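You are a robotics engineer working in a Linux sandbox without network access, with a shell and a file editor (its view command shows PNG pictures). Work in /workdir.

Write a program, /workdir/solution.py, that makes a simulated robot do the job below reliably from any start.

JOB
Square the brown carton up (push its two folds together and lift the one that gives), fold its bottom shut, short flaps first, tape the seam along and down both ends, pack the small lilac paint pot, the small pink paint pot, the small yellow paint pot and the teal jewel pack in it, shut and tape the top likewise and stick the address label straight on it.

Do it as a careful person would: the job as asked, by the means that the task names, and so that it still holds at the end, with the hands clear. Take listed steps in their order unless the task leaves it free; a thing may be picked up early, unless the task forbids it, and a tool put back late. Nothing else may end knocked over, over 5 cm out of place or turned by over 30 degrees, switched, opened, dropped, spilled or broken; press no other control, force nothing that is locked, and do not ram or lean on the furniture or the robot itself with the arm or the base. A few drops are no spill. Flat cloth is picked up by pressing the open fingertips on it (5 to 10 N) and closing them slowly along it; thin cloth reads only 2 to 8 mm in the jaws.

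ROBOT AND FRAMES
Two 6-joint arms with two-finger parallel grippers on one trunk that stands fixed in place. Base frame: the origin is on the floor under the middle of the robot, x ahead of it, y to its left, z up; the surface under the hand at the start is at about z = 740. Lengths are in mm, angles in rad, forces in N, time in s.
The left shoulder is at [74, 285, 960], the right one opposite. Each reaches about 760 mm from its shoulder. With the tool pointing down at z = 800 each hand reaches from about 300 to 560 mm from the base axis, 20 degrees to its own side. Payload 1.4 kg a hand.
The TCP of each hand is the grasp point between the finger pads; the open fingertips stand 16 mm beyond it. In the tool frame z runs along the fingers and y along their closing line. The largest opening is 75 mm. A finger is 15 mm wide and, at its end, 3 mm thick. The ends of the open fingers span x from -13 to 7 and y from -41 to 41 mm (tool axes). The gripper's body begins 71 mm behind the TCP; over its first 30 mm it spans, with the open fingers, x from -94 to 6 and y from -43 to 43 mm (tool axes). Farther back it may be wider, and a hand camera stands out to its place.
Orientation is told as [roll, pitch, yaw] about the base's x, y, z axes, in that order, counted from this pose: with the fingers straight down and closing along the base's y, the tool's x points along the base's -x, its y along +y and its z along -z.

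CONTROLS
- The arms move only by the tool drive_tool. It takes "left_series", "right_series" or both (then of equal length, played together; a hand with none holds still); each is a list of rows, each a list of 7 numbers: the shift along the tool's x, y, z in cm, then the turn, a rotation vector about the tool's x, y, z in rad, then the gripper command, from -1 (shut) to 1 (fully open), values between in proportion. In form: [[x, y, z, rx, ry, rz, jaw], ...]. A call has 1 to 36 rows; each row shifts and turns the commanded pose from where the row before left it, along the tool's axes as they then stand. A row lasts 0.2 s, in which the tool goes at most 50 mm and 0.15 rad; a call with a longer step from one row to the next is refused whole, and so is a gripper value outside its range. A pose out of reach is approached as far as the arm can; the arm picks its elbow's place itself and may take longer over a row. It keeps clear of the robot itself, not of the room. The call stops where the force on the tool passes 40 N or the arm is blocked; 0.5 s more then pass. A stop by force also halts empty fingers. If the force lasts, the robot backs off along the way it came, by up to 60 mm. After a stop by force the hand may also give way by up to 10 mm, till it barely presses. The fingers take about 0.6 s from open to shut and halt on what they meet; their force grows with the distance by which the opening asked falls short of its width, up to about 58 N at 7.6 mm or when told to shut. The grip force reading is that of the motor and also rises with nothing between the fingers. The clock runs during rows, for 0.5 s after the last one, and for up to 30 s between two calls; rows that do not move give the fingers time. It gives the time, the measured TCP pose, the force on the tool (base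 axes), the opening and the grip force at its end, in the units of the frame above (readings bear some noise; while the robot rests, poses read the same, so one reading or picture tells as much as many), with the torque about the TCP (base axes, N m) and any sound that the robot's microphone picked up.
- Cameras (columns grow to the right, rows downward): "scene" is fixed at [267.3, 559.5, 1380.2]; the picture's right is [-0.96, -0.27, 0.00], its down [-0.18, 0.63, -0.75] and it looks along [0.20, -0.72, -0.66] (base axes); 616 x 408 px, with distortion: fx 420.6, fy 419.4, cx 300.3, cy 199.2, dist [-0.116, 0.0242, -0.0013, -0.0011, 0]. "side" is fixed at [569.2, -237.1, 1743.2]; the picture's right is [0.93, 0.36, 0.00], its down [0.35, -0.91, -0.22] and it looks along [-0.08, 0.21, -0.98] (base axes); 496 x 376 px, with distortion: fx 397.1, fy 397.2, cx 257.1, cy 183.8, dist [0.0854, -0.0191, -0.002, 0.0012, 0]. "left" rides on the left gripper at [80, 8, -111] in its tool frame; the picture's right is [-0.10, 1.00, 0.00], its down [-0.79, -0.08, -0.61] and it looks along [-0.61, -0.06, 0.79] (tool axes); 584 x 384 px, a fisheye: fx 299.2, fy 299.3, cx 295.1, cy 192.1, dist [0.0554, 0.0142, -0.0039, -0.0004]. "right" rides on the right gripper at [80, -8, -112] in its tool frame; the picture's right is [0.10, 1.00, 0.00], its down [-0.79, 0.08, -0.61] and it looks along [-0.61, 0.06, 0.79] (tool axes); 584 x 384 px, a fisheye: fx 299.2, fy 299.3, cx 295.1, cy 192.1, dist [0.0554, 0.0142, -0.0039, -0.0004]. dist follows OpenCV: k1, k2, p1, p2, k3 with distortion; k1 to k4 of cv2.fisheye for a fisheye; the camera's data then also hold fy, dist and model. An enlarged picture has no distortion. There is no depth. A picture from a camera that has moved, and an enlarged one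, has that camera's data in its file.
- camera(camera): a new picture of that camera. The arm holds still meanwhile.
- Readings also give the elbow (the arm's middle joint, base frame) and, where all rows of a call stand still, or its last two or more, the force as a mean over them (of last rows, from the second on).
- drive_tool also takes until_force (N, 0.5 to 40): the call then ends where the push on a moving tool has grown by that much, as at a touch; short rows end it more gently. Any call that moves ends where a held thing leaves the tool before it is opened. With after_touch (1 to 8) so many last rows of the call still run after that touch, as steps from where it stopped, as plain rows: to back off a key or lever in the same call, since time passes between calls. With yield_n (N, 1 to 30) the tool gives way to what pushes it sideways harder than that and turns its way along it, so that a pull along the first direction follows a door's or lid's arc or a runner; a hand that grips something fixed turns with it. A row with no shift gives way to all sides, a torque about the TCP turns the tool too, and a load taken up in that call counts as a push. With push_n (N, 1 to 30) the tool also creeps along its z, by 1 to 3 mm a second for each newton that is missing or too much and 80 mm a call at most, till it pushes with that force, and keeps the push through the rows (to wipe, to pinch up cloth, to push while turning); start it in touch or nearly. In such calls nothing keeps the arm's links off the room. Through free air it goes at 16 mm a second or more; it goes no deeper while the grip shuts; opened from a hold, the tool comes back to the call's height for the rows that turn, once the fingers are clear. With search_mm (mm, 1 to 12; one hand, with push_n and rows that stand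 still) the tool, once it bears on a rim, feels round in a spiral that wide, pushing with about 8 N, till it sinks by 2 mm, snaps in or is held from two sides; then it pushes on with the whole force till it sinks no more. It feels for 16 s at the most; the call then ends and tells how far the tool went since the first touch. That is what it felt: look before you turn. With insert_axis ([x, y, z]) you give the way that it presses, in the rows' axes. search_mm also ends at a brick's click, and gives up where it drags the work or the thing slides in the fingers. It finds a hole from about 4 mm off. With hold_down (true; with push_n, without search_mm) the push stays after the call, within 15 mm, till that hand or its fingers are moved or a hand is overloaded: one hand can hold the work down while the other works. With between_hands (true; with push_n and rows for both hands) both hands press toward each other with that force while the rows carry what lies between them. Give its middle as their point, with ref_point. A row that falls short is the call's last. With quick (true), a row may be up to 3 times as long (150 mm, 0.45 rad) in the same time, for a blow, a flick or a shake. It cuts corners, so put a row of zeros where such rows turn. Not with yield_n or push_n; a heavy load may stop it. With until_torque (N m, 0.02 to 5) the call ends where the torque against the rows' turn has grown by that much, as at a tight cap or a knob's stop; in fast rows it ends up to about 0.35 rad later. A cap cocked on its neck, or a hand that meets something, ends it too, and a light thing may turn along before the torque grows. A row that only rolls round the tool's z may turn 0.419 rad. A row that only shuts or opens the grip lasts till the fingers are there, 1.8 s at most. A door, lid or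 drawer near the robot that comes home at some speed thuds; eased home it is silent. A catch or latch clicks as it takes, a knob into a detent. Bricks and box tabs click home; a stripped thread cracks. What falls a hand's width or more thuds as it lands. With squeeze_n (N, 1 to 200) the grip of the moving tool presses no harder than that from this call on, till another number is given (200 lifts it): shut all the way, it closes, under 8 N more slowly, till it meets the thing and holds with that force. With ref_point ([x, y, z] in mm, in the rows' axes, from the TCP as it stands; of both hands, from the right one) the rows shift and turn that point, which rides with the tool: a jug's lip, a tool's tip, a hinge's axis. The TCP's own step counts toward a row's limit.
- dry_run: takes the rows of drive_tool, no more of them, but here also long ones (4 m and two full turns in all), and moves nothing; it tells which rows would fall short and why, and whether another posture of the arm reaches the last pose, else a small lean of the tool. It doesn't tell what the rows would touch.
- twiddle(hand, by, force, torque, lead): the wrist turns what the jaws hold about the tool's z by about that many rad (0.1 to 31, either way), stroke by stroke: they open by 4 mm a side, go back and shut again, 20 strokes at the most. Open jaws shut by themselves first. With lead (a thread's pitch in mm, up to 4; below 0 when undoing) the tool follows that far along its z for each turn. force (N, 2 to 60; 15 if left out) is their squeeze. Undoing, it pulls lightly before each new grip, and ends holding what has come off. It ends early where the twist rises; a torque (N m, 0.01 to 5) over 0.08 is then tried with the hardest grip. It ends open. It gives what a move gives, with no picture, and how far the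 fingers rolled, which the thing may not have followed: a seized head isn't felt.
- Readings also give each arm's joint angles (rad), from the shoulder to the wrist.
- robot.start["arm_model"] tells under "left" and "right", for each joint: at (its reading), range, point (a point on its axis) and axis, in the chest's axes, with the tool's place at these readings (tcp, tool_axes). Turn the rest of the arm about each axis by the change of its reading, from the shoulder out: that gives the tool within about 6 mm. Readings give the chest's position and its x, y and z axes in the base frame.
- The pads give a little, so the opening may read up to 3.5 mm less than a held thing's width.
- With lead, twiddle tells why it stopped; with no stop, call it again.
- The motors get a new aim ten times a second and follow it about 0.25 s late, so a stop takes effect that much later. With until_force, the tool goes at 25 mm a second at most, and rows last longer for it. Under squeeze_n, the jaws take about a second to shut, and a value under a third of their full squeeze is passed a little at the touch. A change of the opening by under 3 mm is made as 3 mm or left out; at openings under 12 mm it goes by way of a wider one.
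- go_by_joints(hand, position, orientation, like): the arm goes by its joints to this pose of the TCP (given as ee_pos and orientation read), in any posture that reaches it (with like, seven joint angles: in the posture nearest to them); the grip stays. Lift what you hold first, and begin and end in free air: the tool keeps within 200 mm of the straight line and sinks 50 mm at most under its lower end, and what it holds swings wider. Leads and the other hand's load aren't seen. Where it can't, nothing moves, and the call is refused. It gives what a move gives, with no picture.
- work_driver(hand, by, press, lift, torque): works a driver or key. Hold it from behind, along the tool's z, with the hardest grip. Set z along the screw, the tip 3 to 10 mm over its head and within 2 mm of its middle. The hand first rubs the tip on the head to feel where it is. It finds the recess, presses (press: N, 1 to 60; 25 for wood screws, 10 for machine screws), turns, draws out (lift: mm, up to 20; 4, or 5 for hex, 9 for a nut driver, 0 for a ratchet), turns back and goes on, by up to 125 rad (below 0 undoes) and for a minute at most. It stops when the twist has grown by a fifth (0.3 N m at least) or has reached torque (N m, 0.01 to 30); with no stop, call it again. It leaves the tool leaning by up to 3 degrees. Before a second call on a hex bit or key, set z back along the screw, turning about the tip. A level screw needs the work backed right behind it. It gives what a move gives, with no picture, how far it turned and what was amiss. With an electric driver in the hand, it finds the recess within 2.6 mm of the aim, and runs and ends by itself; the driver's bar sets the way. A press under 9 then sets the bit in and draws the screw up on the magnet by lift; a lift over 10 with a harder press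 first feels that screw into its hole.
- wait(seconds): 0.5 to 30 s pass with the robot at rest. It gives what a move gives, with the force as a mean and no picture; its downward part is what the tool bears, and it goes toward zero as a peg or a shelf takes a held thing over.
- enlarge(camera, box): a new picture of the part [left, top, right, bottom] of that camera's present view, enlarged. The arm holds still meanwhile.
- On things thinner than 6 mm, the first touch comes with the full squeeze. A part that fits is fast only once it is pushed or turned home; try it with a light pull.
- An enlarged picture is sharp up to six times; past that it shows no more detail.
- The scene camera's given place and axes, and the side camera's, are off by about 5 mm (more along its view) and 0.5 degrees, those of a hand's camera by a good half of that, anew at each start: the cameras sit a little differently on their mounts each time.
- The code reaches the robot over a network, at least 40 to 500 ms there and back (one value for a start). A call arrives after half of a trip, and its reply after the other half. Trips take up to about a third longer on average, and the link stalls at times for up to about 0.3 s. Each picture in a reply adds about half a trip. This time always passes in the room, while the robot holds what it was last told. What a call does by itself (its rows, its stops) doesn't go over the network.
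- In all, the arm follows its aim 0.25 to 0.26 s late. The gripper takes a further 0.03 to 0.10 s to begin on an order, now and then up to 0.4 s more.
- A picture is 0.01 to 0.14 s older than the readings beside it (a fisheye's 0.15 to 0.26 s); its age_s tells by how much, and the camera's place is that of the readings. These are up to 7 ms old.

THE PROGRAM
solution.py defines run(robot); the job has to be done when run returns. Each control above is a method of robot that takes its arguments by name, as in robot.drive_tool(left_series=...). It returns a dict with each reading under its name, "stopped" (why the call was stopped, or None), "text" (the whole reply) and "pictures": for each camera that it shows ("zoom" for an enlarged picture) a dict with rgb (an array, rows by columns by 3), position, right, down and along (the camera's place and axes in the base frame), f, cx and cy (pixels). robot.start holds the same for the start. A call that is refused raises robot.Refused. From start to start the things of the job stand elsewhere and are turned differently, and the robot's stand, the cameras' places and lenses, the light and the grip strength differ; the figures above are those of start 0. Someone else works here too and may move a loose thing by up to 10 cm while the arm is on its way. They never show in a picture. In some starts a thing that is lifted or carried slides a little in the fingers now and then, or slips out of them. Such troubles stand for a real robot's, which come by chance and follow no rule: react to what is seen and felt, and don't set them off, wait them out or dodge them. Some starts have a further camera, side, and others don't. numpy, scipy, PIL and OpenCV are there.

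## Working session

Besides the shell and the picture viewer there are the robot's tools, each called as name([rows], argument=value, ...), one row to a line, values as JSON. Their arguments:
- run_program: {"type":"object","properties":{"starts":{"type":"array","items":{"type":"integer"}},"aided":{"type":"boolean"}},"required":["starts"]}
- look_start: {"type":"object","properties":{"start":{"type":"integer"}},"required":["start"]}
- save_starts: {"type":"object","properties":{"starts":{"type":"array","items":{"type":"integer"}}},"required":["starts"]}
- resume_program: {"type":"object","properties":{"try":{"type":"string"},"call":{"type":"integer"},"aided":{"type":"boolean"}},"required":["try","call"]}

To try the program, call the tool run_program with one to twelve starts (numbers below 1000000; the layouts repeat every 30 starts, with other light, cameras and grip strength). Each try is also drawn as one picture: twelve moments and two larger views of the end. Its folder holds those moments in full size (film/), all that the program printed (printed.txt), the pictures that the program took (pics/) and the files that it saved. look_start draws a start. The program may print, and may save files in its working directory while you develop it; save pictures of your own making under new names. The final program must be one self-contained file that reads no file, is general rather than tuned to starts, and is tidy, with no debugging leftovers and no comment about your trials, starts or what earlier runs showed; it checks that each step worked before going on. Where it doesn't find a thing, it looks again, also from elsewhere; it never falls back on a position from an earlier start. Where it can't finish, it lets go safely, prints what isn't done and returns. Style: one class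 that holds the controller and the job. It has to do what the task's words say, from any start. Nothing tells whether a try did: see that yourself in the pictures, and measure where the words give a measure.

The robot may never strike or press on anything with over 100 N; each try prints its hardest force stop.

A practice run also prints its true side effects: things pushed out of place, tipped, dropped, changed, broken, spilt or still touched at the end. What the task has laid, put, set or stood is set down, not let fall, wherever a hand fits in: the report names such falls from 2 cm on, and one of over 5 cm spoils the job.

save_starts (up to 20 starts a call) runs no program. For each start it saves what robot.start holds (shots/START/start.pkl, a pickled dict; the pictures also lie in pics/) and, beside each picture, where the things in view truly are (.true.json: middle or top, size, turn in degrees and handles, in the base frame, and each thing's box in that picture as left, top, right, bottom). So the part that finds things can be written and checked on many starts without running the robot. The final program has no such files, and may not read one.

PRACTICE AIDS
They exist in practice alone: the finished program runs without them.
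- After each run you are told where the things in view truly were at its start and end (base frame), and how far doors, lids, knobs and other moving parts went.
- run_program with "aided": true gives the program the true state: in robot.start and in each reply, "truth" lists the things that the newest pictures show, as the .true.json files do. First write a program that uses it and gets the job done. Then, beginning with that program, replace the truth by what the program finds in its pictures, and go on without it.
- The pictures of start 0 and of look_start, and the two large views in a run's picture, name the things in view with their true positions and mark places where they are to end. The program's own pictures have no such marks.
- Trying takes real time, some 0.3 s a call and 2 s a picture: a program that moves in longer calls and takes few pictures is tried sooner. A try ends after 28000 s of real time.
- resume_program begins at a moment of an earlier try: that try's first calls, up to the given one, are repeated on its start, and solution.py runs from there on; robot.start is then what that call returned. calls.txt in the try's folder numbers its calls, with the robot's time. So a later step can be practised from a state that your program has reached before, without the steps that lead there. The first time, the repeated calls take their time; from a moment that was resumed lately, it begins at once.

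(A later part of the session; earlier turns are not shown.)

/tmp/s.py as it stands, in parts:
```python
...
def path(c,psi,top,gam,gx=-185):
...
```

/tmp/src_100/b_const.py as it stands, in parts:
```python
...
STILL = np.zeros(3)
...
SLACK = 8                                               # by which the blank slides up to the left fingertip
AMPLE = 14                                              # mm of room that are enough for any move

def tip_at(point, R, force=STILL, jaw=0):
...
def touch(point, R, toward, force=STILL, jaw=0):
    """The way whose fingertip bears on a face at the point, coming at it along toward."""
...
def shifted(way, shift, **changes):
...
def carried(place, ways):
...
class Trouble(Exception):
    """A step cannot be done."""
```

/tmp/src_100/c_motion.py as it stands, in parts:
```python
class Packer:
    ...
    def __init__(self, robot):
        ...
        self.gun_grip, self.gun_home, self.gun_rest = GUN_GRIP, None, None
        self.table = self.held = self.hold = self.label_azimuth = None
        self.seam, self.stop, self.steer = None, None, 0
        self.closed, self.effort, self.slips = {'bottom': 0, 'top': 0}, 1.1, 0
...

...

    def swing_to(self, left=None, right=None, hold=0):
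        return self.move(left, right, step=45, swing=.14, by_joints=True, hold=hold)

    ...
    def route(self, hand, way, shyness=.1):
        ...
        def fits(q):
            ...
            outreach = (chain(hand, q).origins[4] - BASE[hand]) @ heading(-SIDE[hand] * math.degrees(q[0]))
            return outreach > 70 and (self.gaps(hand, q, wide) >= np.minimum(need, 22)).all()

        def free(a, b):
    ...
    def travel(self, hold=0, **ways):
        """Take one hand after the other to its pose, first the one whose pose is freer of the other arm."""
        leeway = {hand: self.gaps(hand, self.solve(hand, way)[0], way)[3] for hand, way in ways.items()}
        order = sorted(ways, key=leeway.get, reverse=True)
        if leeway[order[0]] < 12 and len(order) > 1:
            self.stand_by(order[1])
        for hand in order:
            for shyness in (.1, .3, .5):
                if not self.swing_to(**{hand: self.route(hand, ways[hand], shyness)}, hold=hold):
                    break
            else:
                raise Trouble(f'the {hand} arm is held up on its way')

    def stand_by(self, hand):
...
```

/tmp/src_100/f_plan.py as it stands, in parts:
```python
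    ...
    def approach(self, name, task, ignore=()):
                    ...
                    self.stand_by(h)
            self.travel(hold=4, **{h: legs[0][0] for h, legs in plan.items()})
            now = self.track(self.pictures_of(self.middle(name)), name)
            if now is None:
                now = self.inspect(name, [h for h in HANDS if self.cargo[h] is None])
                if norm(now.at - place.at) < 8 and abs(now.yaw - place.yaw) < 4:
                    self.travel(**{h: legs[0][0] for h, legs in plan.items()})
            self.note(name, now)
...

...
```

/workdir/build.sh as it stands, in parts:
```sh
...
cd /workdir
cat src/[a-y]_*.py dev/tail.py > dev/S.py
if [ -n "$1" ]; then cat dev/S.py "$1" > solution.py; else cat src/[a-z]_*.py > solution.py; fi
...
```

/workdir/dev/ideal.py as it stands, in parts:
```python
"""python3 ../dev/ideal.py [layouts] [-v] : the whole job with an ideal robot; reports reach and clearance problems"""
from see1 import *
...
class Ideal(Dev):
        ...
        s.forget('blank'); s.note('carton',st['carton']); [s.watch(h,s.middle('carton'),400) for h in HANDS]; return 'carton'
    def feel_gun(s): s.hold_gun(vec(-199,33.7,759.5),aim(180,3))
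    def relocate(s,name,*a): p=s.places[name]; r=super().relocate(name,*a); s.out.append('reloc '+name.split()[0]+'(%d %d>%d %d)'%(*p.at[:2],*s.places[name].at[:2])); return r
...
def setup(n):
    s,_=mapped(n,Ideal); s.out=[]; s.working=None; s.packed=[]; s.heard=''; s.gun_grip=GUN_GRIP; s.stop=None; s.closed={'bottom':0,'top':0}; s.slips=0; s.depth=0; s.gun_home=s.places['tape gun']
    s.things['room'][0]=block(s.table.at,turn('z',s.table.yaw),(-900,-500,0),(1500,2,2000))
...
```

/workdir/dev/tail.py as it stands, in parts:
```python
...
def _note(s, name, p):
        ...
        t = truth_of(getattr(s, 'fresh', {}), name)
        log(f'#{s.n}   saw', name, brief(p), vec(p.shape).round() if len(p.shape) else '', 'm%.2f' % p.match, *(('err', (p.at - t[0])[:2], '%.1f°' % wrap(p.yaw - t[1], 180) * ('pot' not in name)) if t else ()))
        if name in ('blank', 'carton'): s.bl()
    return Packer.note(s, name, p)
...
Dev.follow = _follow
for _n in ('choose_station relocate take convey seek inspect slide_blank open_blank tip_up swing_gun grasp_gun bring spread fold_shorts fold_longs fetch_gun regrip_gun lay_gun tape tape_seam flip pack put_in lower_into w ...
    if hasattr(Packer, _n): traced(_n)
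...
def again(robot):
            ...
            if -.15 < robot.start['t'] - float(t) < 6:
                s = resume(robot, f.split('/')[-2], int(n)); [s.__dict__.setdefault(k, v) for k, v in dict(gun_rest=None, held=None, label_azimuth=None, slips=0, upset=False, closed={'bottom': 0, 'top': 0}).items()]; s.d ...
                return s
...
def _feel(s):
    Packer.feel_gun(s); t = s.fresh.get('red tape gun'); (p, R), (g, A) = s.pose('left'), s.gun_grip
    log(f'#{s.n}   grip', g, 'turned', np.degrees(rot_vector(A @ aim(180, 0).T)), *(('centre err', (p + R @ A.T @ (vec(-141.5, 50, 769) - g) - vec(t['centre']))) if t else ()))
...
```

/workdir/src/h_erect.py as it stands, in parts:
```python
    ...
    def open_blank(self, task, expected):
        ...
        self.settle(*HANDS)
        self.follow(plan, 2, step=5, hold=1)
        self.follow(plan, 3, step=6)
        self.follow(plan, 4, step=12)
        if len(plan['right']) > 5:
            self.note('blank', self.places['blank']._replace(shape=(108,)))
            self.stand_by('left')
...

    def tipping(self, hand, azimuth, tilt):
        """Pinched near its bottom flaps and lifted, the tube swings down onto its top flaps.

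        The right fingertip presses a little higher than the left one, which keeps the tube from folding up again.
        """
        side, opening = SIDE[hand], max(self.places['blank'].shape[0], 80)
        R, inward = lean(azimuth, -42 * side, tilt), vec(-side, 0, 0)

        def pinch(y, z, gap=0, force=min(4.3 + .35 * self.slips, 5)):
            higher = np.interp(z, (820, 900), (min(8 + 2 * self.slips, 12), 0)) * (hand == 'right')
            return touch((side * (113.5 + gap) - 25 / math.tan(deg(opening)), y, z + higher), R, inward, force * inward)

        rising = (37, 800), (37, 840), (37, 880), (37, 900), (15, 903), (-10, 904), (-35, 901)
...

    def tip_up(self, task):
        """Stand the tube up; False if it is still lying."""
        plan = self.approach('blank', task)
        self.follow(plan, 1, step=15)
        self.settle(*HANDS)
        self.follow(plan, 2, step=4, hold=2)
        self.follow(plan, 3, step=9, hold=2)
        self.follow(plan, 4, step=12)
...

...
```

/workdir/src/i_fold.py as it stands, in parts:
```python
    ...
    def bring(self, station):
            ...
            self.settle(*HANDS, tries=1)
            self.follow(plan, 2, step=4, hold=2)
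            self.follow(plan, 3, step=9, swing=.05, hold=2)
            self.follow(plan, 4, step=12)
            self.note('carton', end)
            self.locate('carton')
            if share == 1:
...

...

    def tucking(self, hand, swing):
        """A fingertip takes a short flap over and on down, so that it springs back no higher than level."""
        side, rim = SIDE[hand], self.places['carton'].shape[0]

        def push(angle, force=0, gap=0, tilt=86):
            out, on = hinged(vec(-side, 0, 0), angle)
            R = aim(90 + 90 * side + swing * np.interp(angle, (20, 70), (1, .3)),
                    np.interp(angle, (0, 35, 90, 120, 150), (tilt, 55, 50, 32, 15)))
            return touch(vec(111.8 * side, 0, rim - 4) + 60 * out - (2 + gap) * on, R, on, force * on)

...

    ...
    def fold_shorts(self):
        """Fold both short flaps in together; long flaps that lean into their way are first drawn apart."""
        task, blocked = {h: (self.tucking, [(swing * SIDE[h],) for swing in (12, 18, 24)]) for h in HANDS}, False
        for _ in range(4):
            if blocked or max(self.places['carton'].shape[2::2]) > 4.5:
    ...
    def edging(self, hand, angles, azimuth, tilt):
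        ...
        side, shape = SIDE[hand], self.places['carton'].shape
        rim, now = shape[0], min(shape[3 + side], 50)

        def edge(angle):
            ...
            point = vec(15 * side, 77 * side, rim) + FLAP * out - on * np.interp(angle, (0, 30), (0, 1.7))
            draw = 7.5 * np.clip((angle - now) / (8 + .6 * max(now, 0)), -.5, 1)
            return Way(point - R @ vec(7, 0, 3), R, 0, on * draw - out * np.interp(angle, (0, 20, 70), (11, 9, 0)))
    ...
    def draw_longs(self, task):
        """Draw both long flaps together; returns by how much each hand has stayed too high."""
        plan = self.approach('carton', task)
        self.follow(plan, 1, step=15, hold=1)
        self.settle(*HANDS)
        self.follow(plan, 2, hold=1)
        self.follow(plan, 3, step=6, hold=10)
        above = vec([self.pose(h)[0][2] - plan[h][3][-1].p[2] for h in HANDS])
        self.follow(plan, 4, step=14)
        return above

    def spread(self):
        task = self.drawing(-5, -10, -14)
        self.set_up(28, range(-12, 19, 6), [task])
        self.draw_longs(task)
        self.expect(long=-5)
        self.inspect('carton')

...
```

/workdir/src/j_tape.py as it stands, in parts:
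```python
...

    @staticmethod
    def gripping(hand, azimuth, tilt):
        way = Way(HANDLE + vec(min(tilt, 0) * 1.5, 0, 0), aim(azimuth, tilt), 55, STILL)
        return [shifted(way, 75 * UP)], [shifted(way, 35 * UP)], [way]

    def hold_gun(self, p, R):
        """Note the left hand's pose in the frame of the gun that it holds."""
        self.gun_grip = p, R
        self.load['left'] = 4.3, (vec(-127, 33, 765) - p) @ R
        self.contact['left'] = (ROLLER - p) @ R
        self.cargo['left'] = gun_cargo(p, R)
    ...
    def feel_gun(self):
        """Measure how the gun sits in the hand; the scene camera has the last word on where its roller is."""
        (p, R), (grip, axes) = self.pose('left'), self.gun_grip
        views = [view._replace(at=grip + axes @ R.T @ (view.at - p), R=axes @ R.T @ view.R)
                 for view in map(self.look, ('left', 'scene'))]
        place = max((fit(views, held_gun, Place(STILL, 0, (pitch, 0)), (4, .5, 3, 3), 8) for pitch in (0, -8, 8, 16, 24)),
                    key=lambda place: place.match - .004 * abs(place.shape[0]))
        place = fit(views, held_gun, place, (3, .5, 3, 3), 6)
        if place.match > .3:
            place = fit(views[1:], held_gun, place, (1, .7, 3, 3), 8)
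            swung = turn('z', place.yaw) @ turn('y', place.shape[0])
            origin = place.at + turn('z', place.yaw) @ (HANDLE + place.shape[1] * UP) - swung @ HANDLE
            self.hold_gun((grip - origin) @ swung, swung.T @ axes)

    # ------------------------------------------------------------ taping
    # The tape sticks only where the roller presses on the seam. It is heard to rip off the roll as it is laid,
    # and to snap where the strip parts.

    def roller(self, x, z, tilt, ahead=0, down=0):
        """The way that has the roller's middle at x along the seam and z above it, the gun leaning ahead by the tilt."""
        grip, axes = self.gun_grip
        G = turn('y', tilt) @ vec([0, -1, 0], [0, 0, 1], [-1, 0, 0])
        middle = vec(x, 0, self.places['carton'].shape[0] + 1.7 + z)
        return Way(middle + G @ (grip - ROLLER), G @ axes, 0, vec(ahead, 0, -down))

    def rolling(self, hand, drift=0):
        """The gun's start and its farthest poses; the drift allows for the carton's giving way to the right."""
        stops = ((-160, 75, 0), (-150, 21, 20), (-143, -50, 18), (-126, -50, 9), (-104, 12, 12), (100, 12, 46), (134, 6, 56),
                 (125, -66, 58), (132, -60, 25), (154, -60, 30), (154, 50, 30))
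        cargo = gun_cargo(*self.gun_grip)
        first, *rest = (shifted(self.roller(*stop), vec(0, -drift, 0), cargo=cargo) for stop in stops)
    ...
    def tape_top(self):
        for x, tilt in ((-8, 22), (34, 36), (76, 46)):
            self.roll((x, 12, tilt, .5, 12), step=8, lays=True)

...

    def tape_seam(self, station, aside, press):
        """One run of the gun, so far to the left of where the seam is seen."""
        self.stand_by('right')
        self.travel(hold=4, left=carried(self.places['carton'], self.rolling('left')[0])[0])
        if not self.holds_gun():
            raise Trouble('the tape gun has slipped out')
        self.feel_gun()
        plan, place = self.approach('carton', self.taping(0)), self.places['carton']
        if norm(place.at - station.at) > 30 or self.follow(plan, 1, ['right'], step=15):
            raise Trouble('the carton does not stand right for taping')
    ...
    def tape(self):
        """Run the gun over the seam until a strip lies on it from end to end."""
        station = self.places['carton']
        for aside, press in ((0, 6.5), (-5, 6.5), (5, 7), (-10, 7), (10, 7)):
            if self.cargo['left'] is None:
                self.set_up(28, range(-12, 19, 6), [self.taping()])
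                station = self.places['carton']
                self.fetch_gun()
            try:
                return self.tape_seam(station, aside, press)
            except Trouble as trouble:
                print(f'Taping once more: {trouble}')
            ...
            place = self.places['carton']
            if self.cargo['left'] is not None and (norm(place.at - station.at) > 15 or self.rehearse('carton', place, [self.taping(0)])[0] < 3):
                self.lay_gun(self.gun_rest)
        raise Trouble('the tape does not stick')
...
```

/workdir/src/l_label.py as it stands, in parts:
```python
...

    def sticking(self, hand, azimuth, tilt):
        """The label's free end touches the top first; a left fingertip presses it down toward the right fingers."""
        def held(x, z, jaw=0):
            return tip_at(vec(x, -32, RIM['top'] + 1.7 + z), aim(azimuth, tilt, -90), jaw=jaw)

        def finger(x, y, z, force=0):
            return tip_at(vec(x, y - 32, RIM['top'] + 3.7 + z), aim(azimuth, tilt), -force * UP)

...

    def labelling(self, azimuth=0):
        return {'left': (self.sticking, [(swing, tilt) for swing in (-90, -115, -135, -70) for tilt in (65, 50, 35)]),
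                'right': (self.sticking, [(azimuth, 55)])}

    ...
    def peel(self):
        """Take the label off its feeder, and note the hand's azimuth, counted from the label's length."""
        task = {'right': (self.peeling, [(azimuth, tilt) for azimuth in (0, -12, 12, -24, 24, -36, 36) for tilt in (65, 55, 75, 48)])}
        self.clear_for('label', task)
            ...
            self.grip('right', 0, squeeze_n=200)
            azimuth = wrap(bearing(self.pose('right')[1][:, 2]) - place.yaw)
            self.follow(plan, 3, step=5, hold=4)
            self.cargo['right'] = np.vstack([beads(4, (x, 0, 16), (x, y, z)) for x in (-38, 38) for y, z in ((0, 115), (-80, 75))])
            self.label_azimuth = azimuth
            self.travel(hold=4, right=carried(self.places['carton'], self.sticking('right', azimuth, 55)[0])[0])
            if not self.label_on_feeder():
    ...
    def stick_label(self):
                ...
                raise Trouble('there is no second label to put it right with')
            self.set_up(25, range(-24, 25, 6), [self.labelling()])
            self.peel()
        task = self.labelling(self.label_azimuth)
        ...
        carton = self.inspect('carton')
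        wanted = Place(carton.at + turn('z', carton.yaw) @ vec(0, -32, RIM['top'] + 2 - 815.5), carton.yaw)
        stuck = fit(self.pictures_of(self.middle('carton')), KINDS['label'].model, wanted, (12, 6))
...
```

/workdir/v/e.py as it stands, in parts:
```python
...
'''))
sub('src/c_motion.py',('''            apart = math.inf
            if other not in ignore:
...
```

```bash
cd /workdir
python3 - <<'E'
import sys; sys.path.insert(0,'dev')
from ed import sub
sub('src/c_motion.py',
("""            return outreach > 70 and (self.gaps(hand, q, wide) >= np.minimum(need, 22)).all()
""","""            bent = q[2] >= min(.7, start[2], end[2])
            return outreach > 70 and bent and (self.gaps(hand, q, wide) >= np.minimum(need, 22)).all()
"""),
('''        """Take one hand after the other to its pose, first the one whose pose is freer of the other arm."""
''','''        """Take one hand after the other to its pose, first the one whose pose is freer of the other arm.

        A hand that runs into something goes back the way it came.
        """
'''),
("""                if not self.swing_to(**{hand: self.route(hand, ways[hand], shyness)}, hold=hold):
                    break
            else:
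                raise Trouble(f'the {hand} arm is held up on its way')
""","""                start, route = self.goal[hand], self.route(hand, ways[hand], shyness)
                if not self.swing_to(**{hand: route}, hold=hold):
                    break
            else:
                raise HeldUp(f'the {hand} arm is held up on its way')
            if self.stride(self.pose(hand), self.goal[hand], 38, .2) > 1:
                self.swing_to(**{hand: route[-2::-1] + [start]})
                raise HeldUp(f'the {hand} hand has run into something')
"""),
("""    def swing_to(self, left""",'''    def anchored(self, hand, legs):
        """Some legs, moved to where a hand has come to rest, so that it no longer strains toward its goal."""
        (p, R), goal = self.pose(hand), self.goal[hand]
        self.goal[hand], self.bias[hand] = goal._replace(p=p, R=R), np.zeros(6)
        return [[shifted(way, p - goal.p, R=R @ goal.R.T @ way.R) for way in leg] for leg in legs]

    def swing_to(self, left'''))
sub('src/b_const.py',
('''    """A step cannot be done."""
''','''    """A step cannot be done."""


class HeldUp(Trouble):
    """An arm does not get to where it should go."""
'''))
sub('src/f_plan.py',
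("""            self.travel(hold=4, **{h: legs[0][0] for h, legs in plan.items()})
            now = self.track""","""            try:
                self.travel(hold=4, **{h: legs[0][0] for h, legs in plan.items()})
            except HeldUp:
                self.locate(name, [h for h in HANDS if self.cargo[h] is None])
                continue
            now = self.track"""))
sub('src/h_erect.py',
("""        self.follow(plan, 2, step=5, hold=1)
        self.follow(plan, 3, step=6)
""","""        self.follow(plan, 2, step=5, hold=1)
        if norm(self.reply['left_ft_force']) > 14:
            plan['left'] = self.anchored('left', plan['left'])
        self.follow(plan, 3, step=6)
"""),
('''        """Pinched near its bottom flaps and lifted, the tube swings down onto its top flaps.

        The right fingertip presses a little higher than the left one, which keeps the tube from folding up again.
        """
''','''        """Pinched near its bottom flaps and lifted, the tube swings down onto its top flaps."""
'''),
("""            higher = np.interp(z, (820, 900), (min(8 + 2 * self.slips, 12), 0)) * (hand == 'right')
            return touch((side * (113.5 + gap) - 25 / math.tan(deg(opening)), y, z + higher), R, inward, force * inward)
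""","""            return touch((side * (113.5 + gap) - 25 / math.tan(deg(opening)), y, z), R, inward, force * inward)
"""),
('''        """Stand the tube up; False if it is still lying."""
''','''        """Stand the tube up; False if it is still lying.

        The right fingertip lifts a little higher than the left one, which keeps the tube from folding up again;
        less so where the pinch already pushes the tube beyond square.
        """
'''),
("""        self.follow(plan, 2, step=4, hold=2)
        self.follow(plan, 3, step=9, hold=2)
        self.follow(plan, 4, step=12)
        lying = self.places['blank']
""","""        self.follow(plan, 2, step=4, hold=4)
        lying = self.places['blank']
        pinched = self.track(self.pictures_of(self.middle('blank')), 'blank') or lying
        higher = np.clip(8 - .8 * (pinched.shape[0] - lying.shape[0]) + (0, -4, 4)[self.slips % 3], -5, 12)
        plan['right'][3] = [shifted(way, UP * np.interp(way.p[2], (832, 912), (higher, 0))) for way in plan['right'][3]]
        self.follow(plan, 3, step=9, hold=2)
        self.follow(plan, 4, step=12)
"""))
sub('src/i_fold.py',
("""    def tucking(self, hand, swing):
        \"\"\"A fingertip takes a short flap over and on down, so that it springs back no higher than level.\"\"\"
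""","""    def tucking(self, hand, swing, level):
        \"\"\"A fingertip takes a short flap over and on down, so that it springs back no higher than level.

        It starts out level: on its back edge it would slip, and let the tube fold up.
        \"\"\"
"""),
("gap=0, tilt=86):","gap=0, tilt=level):"),
("np.interp(angle, (0, 35, 90, 120, 150), (tilt, 55, 50, 32, 15)))","np.interp(angle, (0, 18, 35, 60, 90, 120, 150), (tilt, tilt - 11, tilt - 29, 56, 50, 32, 15)))"),
("""        task, blocked = {h: (self.tucking, [(swing * SIDE[h],) for swing in (12, 18, 24)]) for h in HANDS}, False
""","""        task = {h: (self.tucking, [(swing * SIDE[h], level) for level in (96, 91) for swing in (12, 18, 24)]) for h in HANDS}
        blocked = False
"""),
("rim, now = shape[0], min(shape[3 + side], 50)","rim, now = shape[0], np.clip(shape[3 + side], 0, 50)"),
("(8 + .6 * max(now, 0))","(8 + .6 * now)"),
("""        \"\"\"Draw both long flaps together; returns by how much each hand has stayed too high.\"\"\"
        plan = self.approach('carton', task)
        self.follow(plan, 1, step=15, hold=1)
        self.settle(*HANDS)
        self.follow(plan, 2, hold=1)
""","""        \"\"\"Draw both long flaps together; returns by how much each hand has stayed too high.

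        A hand that sinks past its flap's edge comes up again and reaches farther in.
        \"\"\"
        plan, across = self.approach('carton', task), heading(self.places['carton'].yaw + 90)
        for last in (False, False, True):
            self.follow(plan, 1, step=15, hold=1)
            self.settle(*HANDS)
            self.follow(plan, 2, hold=1)
            missed = [h for h in HANDS if self.pose(h)[0][2] < self.goal[h].p[2] - 18]
            if last or not missed:
                break
            self.move(**{h: [shifted(legs[1][0], 8 * SIDE[h] * across * (h in missed)), legs[0][0]] for h, legs in plan.items()}, step=12)
            for h in missed:
                plan[h] = [[shifted(way, -8 * SIDE[h] * across) for way in leg] for leg in plan[h]]
"""))
sub('src/j_tape.py',
("""        \"\"\"Measure how the gun sits in the hand; the scene camera has the last word on where its roller is.\"\"\"
""","""        \"\"\"Measure how the gun sits in the hand; the scene camera has the last word on where its roller is.

        Returns by how many degrees it has swung in the fingers.
        \"\"\"
"""),
("""        place = max((fit(views, held_gun, Place(STILL, 0, (pitch, 0)), (4, .5, 3, 3), 8) for pitch in (0, -8, 8, 16, 24)),
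                    key=lambda place: place.match - .004 * abs(place.shape[0]))
        place = fit(views, held_gun, place, (3, .5, 3, 3), 6)
        if place.match > .3:
            place = fit(views[1:], held_gun, place, (1, .7, 3, 3), 8)
""","""        rough = [fit(views, held_gun, Place(STILL, 0, (pitch, 0)), (4, .5, 2, 4), 8) for pitch in (-7, -3, 0, 3, 7, 12, *range(18, 49, 6))]
        both, place = max(((place.match, fit(views[1:], held_gun, place, (1, .7, 3, 3), 8)) for place in rough),
                          key=lambda found: found[0] + found[1].match - .018 * min(abs(found[1].shape[0]), 8))
        if both > .3:
"""),
("""            self.hold_gun((grip - origin) @ swung, swung.T @ axes)
""","""            self.hold_gun((grip - origin) @ swung, swung.T @ axes)
        return math.degrees(norm(rot_vector(self.gun_grip[1].T @ aim(180, 0))))

    def ready_gun(self):
        \"\"\"Hold the gun over the carton; where it has swung in the fingers, take it anew.\"\"\"
        for allowed in (9, 12, 15, 20):
            if self.cargo['left'] is None:
                self.set_up(28, range(-12, 19, 6), [self.taping()])
                self.station = self.places['carton']
                self.fetch_gun()
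            self.stand_by('right')
            self.travel(hold=4, left=carried(self.places['carton'], self.rolling('left')[0])[0])
            if self.holds_gun():
                if self.feel_gun() < allowed:
                    return
                self.lay_gun(self.gun_rest)
        raise Trouble('the tape gun does not stay in the fingers')
"""),
("""        for x, tilt in ((-8, 22), (34, 36), (76, 46)):
            self.roll""","""        \"\"\"Roll along the seam; as the gun leans over, its roller tends to the left.\"\"\"
        for x, tilt in ((-8, 22), (34, 36), (76, 46)):
            self.correct_seam(vec(0, -1.3, 0))
            self.roll"""),
("""    def tape_seam(self, station, aside, press):""","""    def tape_seam(self, aside, press):"""),
("""        self.stand_by('right')
        self.travel(hold=4, left=carried(self.places['carton'], self.rolling('left')[0])[0])
        if not self.holds_gun():
            raise Trouble('the tape gun has slipped out')
        self.feel_gun()
        plan, place""","""        plan, place"""),
("norm(place.at - station.at) > 30","norm(place.at - self.station.at) > 30"),
("""        station = self.places['carton']
        for aside, press in ((0, 6.5), (-5, 6.5), (5, 7), (-10, 7), (10, 7)):
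            if self.cargo['left'] is None:
                self.set_up(28, range(-12, 19, 6), [self.taping()])
                station = self.places['carton']
                self.fetch_gun()
            try:
                return self.tape_seam(station, aside, press)
""","""        for aside, press in ((0, 6.5), (-4, 6.5), (5, 7), (-9, 7), (10, 7)):
            self.ready_gun()
            try:
                return self.tape_seam(aside, press)
"""),
("""            if self.cargo['left'] is not None and (norm(place.at - station.at) > 15 or self.rehearse('carton', place, [self.taping(0)])[0] < 3):
""","""            if norm(place.at - self.station.at) > 15 or self.rehearse('carton', place, [self.taping(0)])[0] < 3:
"""))
sub('src/c_motion.py',("self.seam, self.stop, self.steer = None, None, 0","self.station, self.seam, self.stop, self.steer = None, None, None, 0"),("self.label_azimuth = None","self.label_skew = None"))
s=open('src/l_label.py').read()
s=s.replace('label_azimuth','label_skew')
open('src/l_label.py','w').write(s)
sub('src/l_label.py',
("""    @staticmethod
    def peeling(hand, azimuth, tilt):
        \"\"\"The fingers, one over the other, take the end that stands off the feeder and draw the label up.\"\"\"
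        def tips(x, z, jaw):
            return tip_at(vec(x - 41, 0, 815 + z), aim(azimuth, tilt, -90), jaw=jaw)
""","""    @staticmethod
    def stacked(swing, tilt):
        \"\"\"Tool axes with one finger over the other, swung to the left about their closing line.\"\"\"
        return aim(0, tilt, -90) @ turn('y', -swing)

    def peeling(self, hand, swing, tilt):
        \"\"\"The fingers take the end that stands off the feeder and draw the label up.\"\"\"
        def tips(x, z, jaw):
            return tip_at(vec(x - 41, 0, 815 + z), self.stacked(swing, tilt), jaw=jaw)
"""),
("def sticking(self, hand, azimuth, tilt):","def sticking(self, hand, swing, tilt):"),
("tip_at(vec(x, -32, RIM['top'] + 1.7 + z), aim(azimuth, tilt, -90), jaw=jaw)","tip_at(vec(x, LABEL_ASIDE, RIM['top'] + 1.7 + z), self.stacked(swing, tilt), jaw=jaw)"),
("tip_at(vec(x, y - 32, RIM['top'] + 3.7 + z), aim(azimuth, tilt), -force * UP)","tip_at(vec(x, y + LABEL_ASIDE, RIM['top'] + 3.7 + z), aim(swing, tilt), -force * UP)"),
("""    def labelling(self, azimuth=0):
        return {'left': (self.sticking, [(swing, tilt) for swing in (-90, -115, -135, -70) for tilt in (65, 50, 35)]),
                'right': (self.sticking, [(azimuth, 55)])}""","""    def labelling(self):
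        return {'left': (self.sticking, [(swing, tilt) for swing in (-90, -115, -135, -70) for tilt in (65, 50, 35)]),
                'right': (self.sticking, [(self.label_skew or 0, 55)])}"""),
("and note the hand's azimuth, counted from the label's length.","and note by how much the fingers are swung from its length."),
("[(azimuth, tilt) for azimuth in (0, -12, 12, -24, 24, -36, 36) for tilt","[(swing, tilt) for swing in (0, -11, 11, -22, 22, -33, 33) for tilt"),
("""            azimuth = wrap(bearing(self.pose('right')[1][:, 2]) - place.yaw)
""","""            self.label_skew = math.degrees(math.asin(self.pose('right')[1][:, 2] @ heading(place.yaw + 90)))
"""),
("""            self.label_skew = azimuth
""",""),
("self.sticking('right', azimuth, 55)","self.sticking('right', self.label_skew, 55)"),
("            self.set_up(25, range(-24, 25, 6), [self.labelling()])\n","            self.label_skew = None\n            self.set_up(25, range(-24, 25, 6), [self.labelling()])\n"),
("self.labelling(self.label_skew)","self.labelling()"),
("vec(0, -32, RIM","vec(0, LABEL_ASIDE, RIM"))
sub('src/b_const.py',("AMPLE = 14 ","LABEL_ASIDE = -30                                       # from the seam to the label's middle\nAMPLE = 14 "))
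sub('dev/tail.py',
("""    Packer.feel_gun(s); t =""","""    r = Packer.feel_gun(s); t ="""),
("""if t else ()))
Dev.feel_gun""","""if t else ())); return r
Dev.feel_gun"""),
("label_azimuth=None,","label_skew=None,"),
("tip_up swing_gun","tip_up draw_in ready_gun swing_gun"))
sub('dev/ideal.py',("def feel_gun(s): s.hold_gun(vec(-199,33.7,759.5),aim(180,3))","def feel_gun(s): s.hold_gun(vec(-199,33.7,759.5),aim(180,3)); return 3"),("s.slips=0;","s.slips=0; s.label_skew=None;"))
E
grep -n "^KINDS" -A22 src/b_see.py | cut -c1-200; grep -n "label_azimuth" src/* dev/*.py x/e2.py x/t2.py
```

```text
225:KINDS = {f'{colour} pot': Kind([(colour, 778, ring(10)), ('white', 778, ring(20))], [0],
226-                               lambda colour=colour: [(colour, flat(ring(16, count=20), 778.5))], (.01,),
227-                               lambda: [((-21, -21, TABLE), (21, 21, 778))]) for colour in ('lilac', 'pink', 'yellow')}
228:KINDS['jewel pack'] = Kind(
229-    [('teal', 766, lattice((-31, 31), (-18, 0, 18))), ('teal', 750, lattice((-28, 0, 28), (-15, 15)))], range(0, 180, 10),
230-    lambda: [('teal', slab(-35, 35, -22.5, 22.5, TABLE, 766))], (8,), lambda: [((-35, -23, TABLE), (35, 23, 766))], .38)
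231:KINDS['label'] = Kind(
232-    [('white', 815, lattice((-52, -25, 0, 25, 52), (-33, 33))),
233-     ('dark', 815, np.vstack([lattice((-15, 20, 55), (-48, 48)), lattice([70], (-30, 0, 30))]))], range(-60, 80, 6),
234-    lambda: [('white', flat([(-58, -38.5), (58, -38.5), (58, 38.5), (-58, 38.5)], 815.5))], (4,),
235-    lambda: [((-36, -60, TABLE), (88, 60, 815)), ((-57, -38, 813), (0, 38, 816))], .28)
236:KINDS['tape gun'] = Kind(
237-    [('red', 795, ring(24, -105, 60)), ('red', 772, lattice(range(-285, -170, 20), (28, 38)))], range(-40, 130, 4),
238-    lambda: [('red', flat(ring(37, -105, 60, 20), 794)), ('red', slab(-293, -164.5, 23.5, 43.5, 752, 786))], (4,),
239-    lambda: [((-295, 22, TABLE), (-160, 44, 786)), ((-160, 5, TABLE), (-50, 114, 798)), ((-60, -13, TABLE), (13, 50, 795))])
240:KINDS['blank'] = Kind(
241-    [('brown', 748, lattice(range(-248, 110, 43), (-114, 0, 114))),
242-     ('green', TABLE, np.vstack([lattice(range(-248, 110, 43), (-140, 140)), lattice((-275, 125), range(-100, 101, 40))]))],
243-    range(30, 210, 4), lying_carton, (4, 3), lying_blocks)
244:KINDS['carton'] = Kind(None, None, standing_carton, (5, .01, 3, 8, 8, 8, 8), standing_blocks)
245:KINDS['card'] = Kind(
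246-    [('white', 755, lattice([7], range(-200, 201, 40))), ('white', 960, lattice([150], range(-200, 201, 40))),
247-     ('green', TABLE, np.vstack([lattice([-12], range(-200, 201, 40)), lattice((0, 20), (-228, 228))]))], range(-40, 90, 3),
248-    lambda: [('white', vec([[(0, -213, 746), (168, -213, 983), (168, 213, 983), (0, 213, 746)]]))], (4,),
249-    lambda: [((x - 2, -214, TABLE), (175, 214, TABLE + 6 + (x + 28) * 1.41)) for x in range(0, 168, 28)], .2)
250-
251-
252-def blocks_of(name, place):
253-    return [block(place.at, turn('z', place.yaw), *box) for box in KINDS[name].blocks(*place.shape)]
254-
255-
256-HANDLE, ROLLER = vec(-197, 33, 765), vec(0, 0, 769)      # in the frame of the lying gun
257-GUN_GRIP = HANDLE - 5 * UP, aim(180, -1)                 # the left hand's pose on it, once it has sagged
258-GUN_TILTS = 5, 15, 25, -5, 35, -15
259-FLOOR = TABLE + 2 * BOARD + .5
260-
261-
262-def held_gun(pitch, rise):
263-    return [(colour, (faces - HANDLE) @ turn('y', pitch).T + HANDLE + rise * UP) for colour, faces in KINDS['tape gun'].model()]
264-
265-
266-def cargo_of(name, place, pose):
267-    """Points all round a thing, in the axes of the tool that holds it."""
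dev/S.py:664:        self.table = self.held = self.hold = self.label_azimuth = None
dev/S.py:2367:            self.label_azimuth = azimuth
dev/S.py:2371:            self.cargo['right'] = self.label_azimuth = None
dev/S.py:2376:            if self.label_azimuth is not None and not self.label_on_feeder():
dev/S.py:2380:        task = self.labelling(self.label_azimuth)
dev/S.py:2591:                s = resume(robot, f.split('/')[-2], int(n)); [s.__dict__.setdefault(k, v) for k, v in dict(gun_rest=None, held=None, label_azimuth=None, slips=0, upset=False, closed={'bottom': 0, 'top': 0}).items()]; s.depth = 0; s.packed = list(s.packed); log('resumed', f, n)
```

```bash
cd /workdir; cat build.sh; wc -l src/*.py
```

```text
#!/bin/bash
# build.sh [experiment.py] : solution.py = src/* (+ dev tail + experiment); dev/S.py = importable copy
cd /workdir
cat src/[a-y]_*.py dev/tail.py > dev/S.py
if [ -n "$1" ]; then cat dev/S.py "$1" > solution.py; else cat src/[a-z]_*.py > solution.py; fi
python3 -m py_compile solution.py
   273 src/a_math.py
    81 src/b_const.py
   300 src/b_see.py
   299 src/c_motion.py
   190 src/d_calib.py
   143 src/e_find.py
   124 src/f_plan.py
   183 src/g_goods.py
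   165 src/h_erect.py
   179 src/i_fold.py
   321 src/j_tape.py
   112 src/k_pack.py
    83 src/l_label.py
    56 src/m_job.py
     4 src/z_run.py
  2513 total
```

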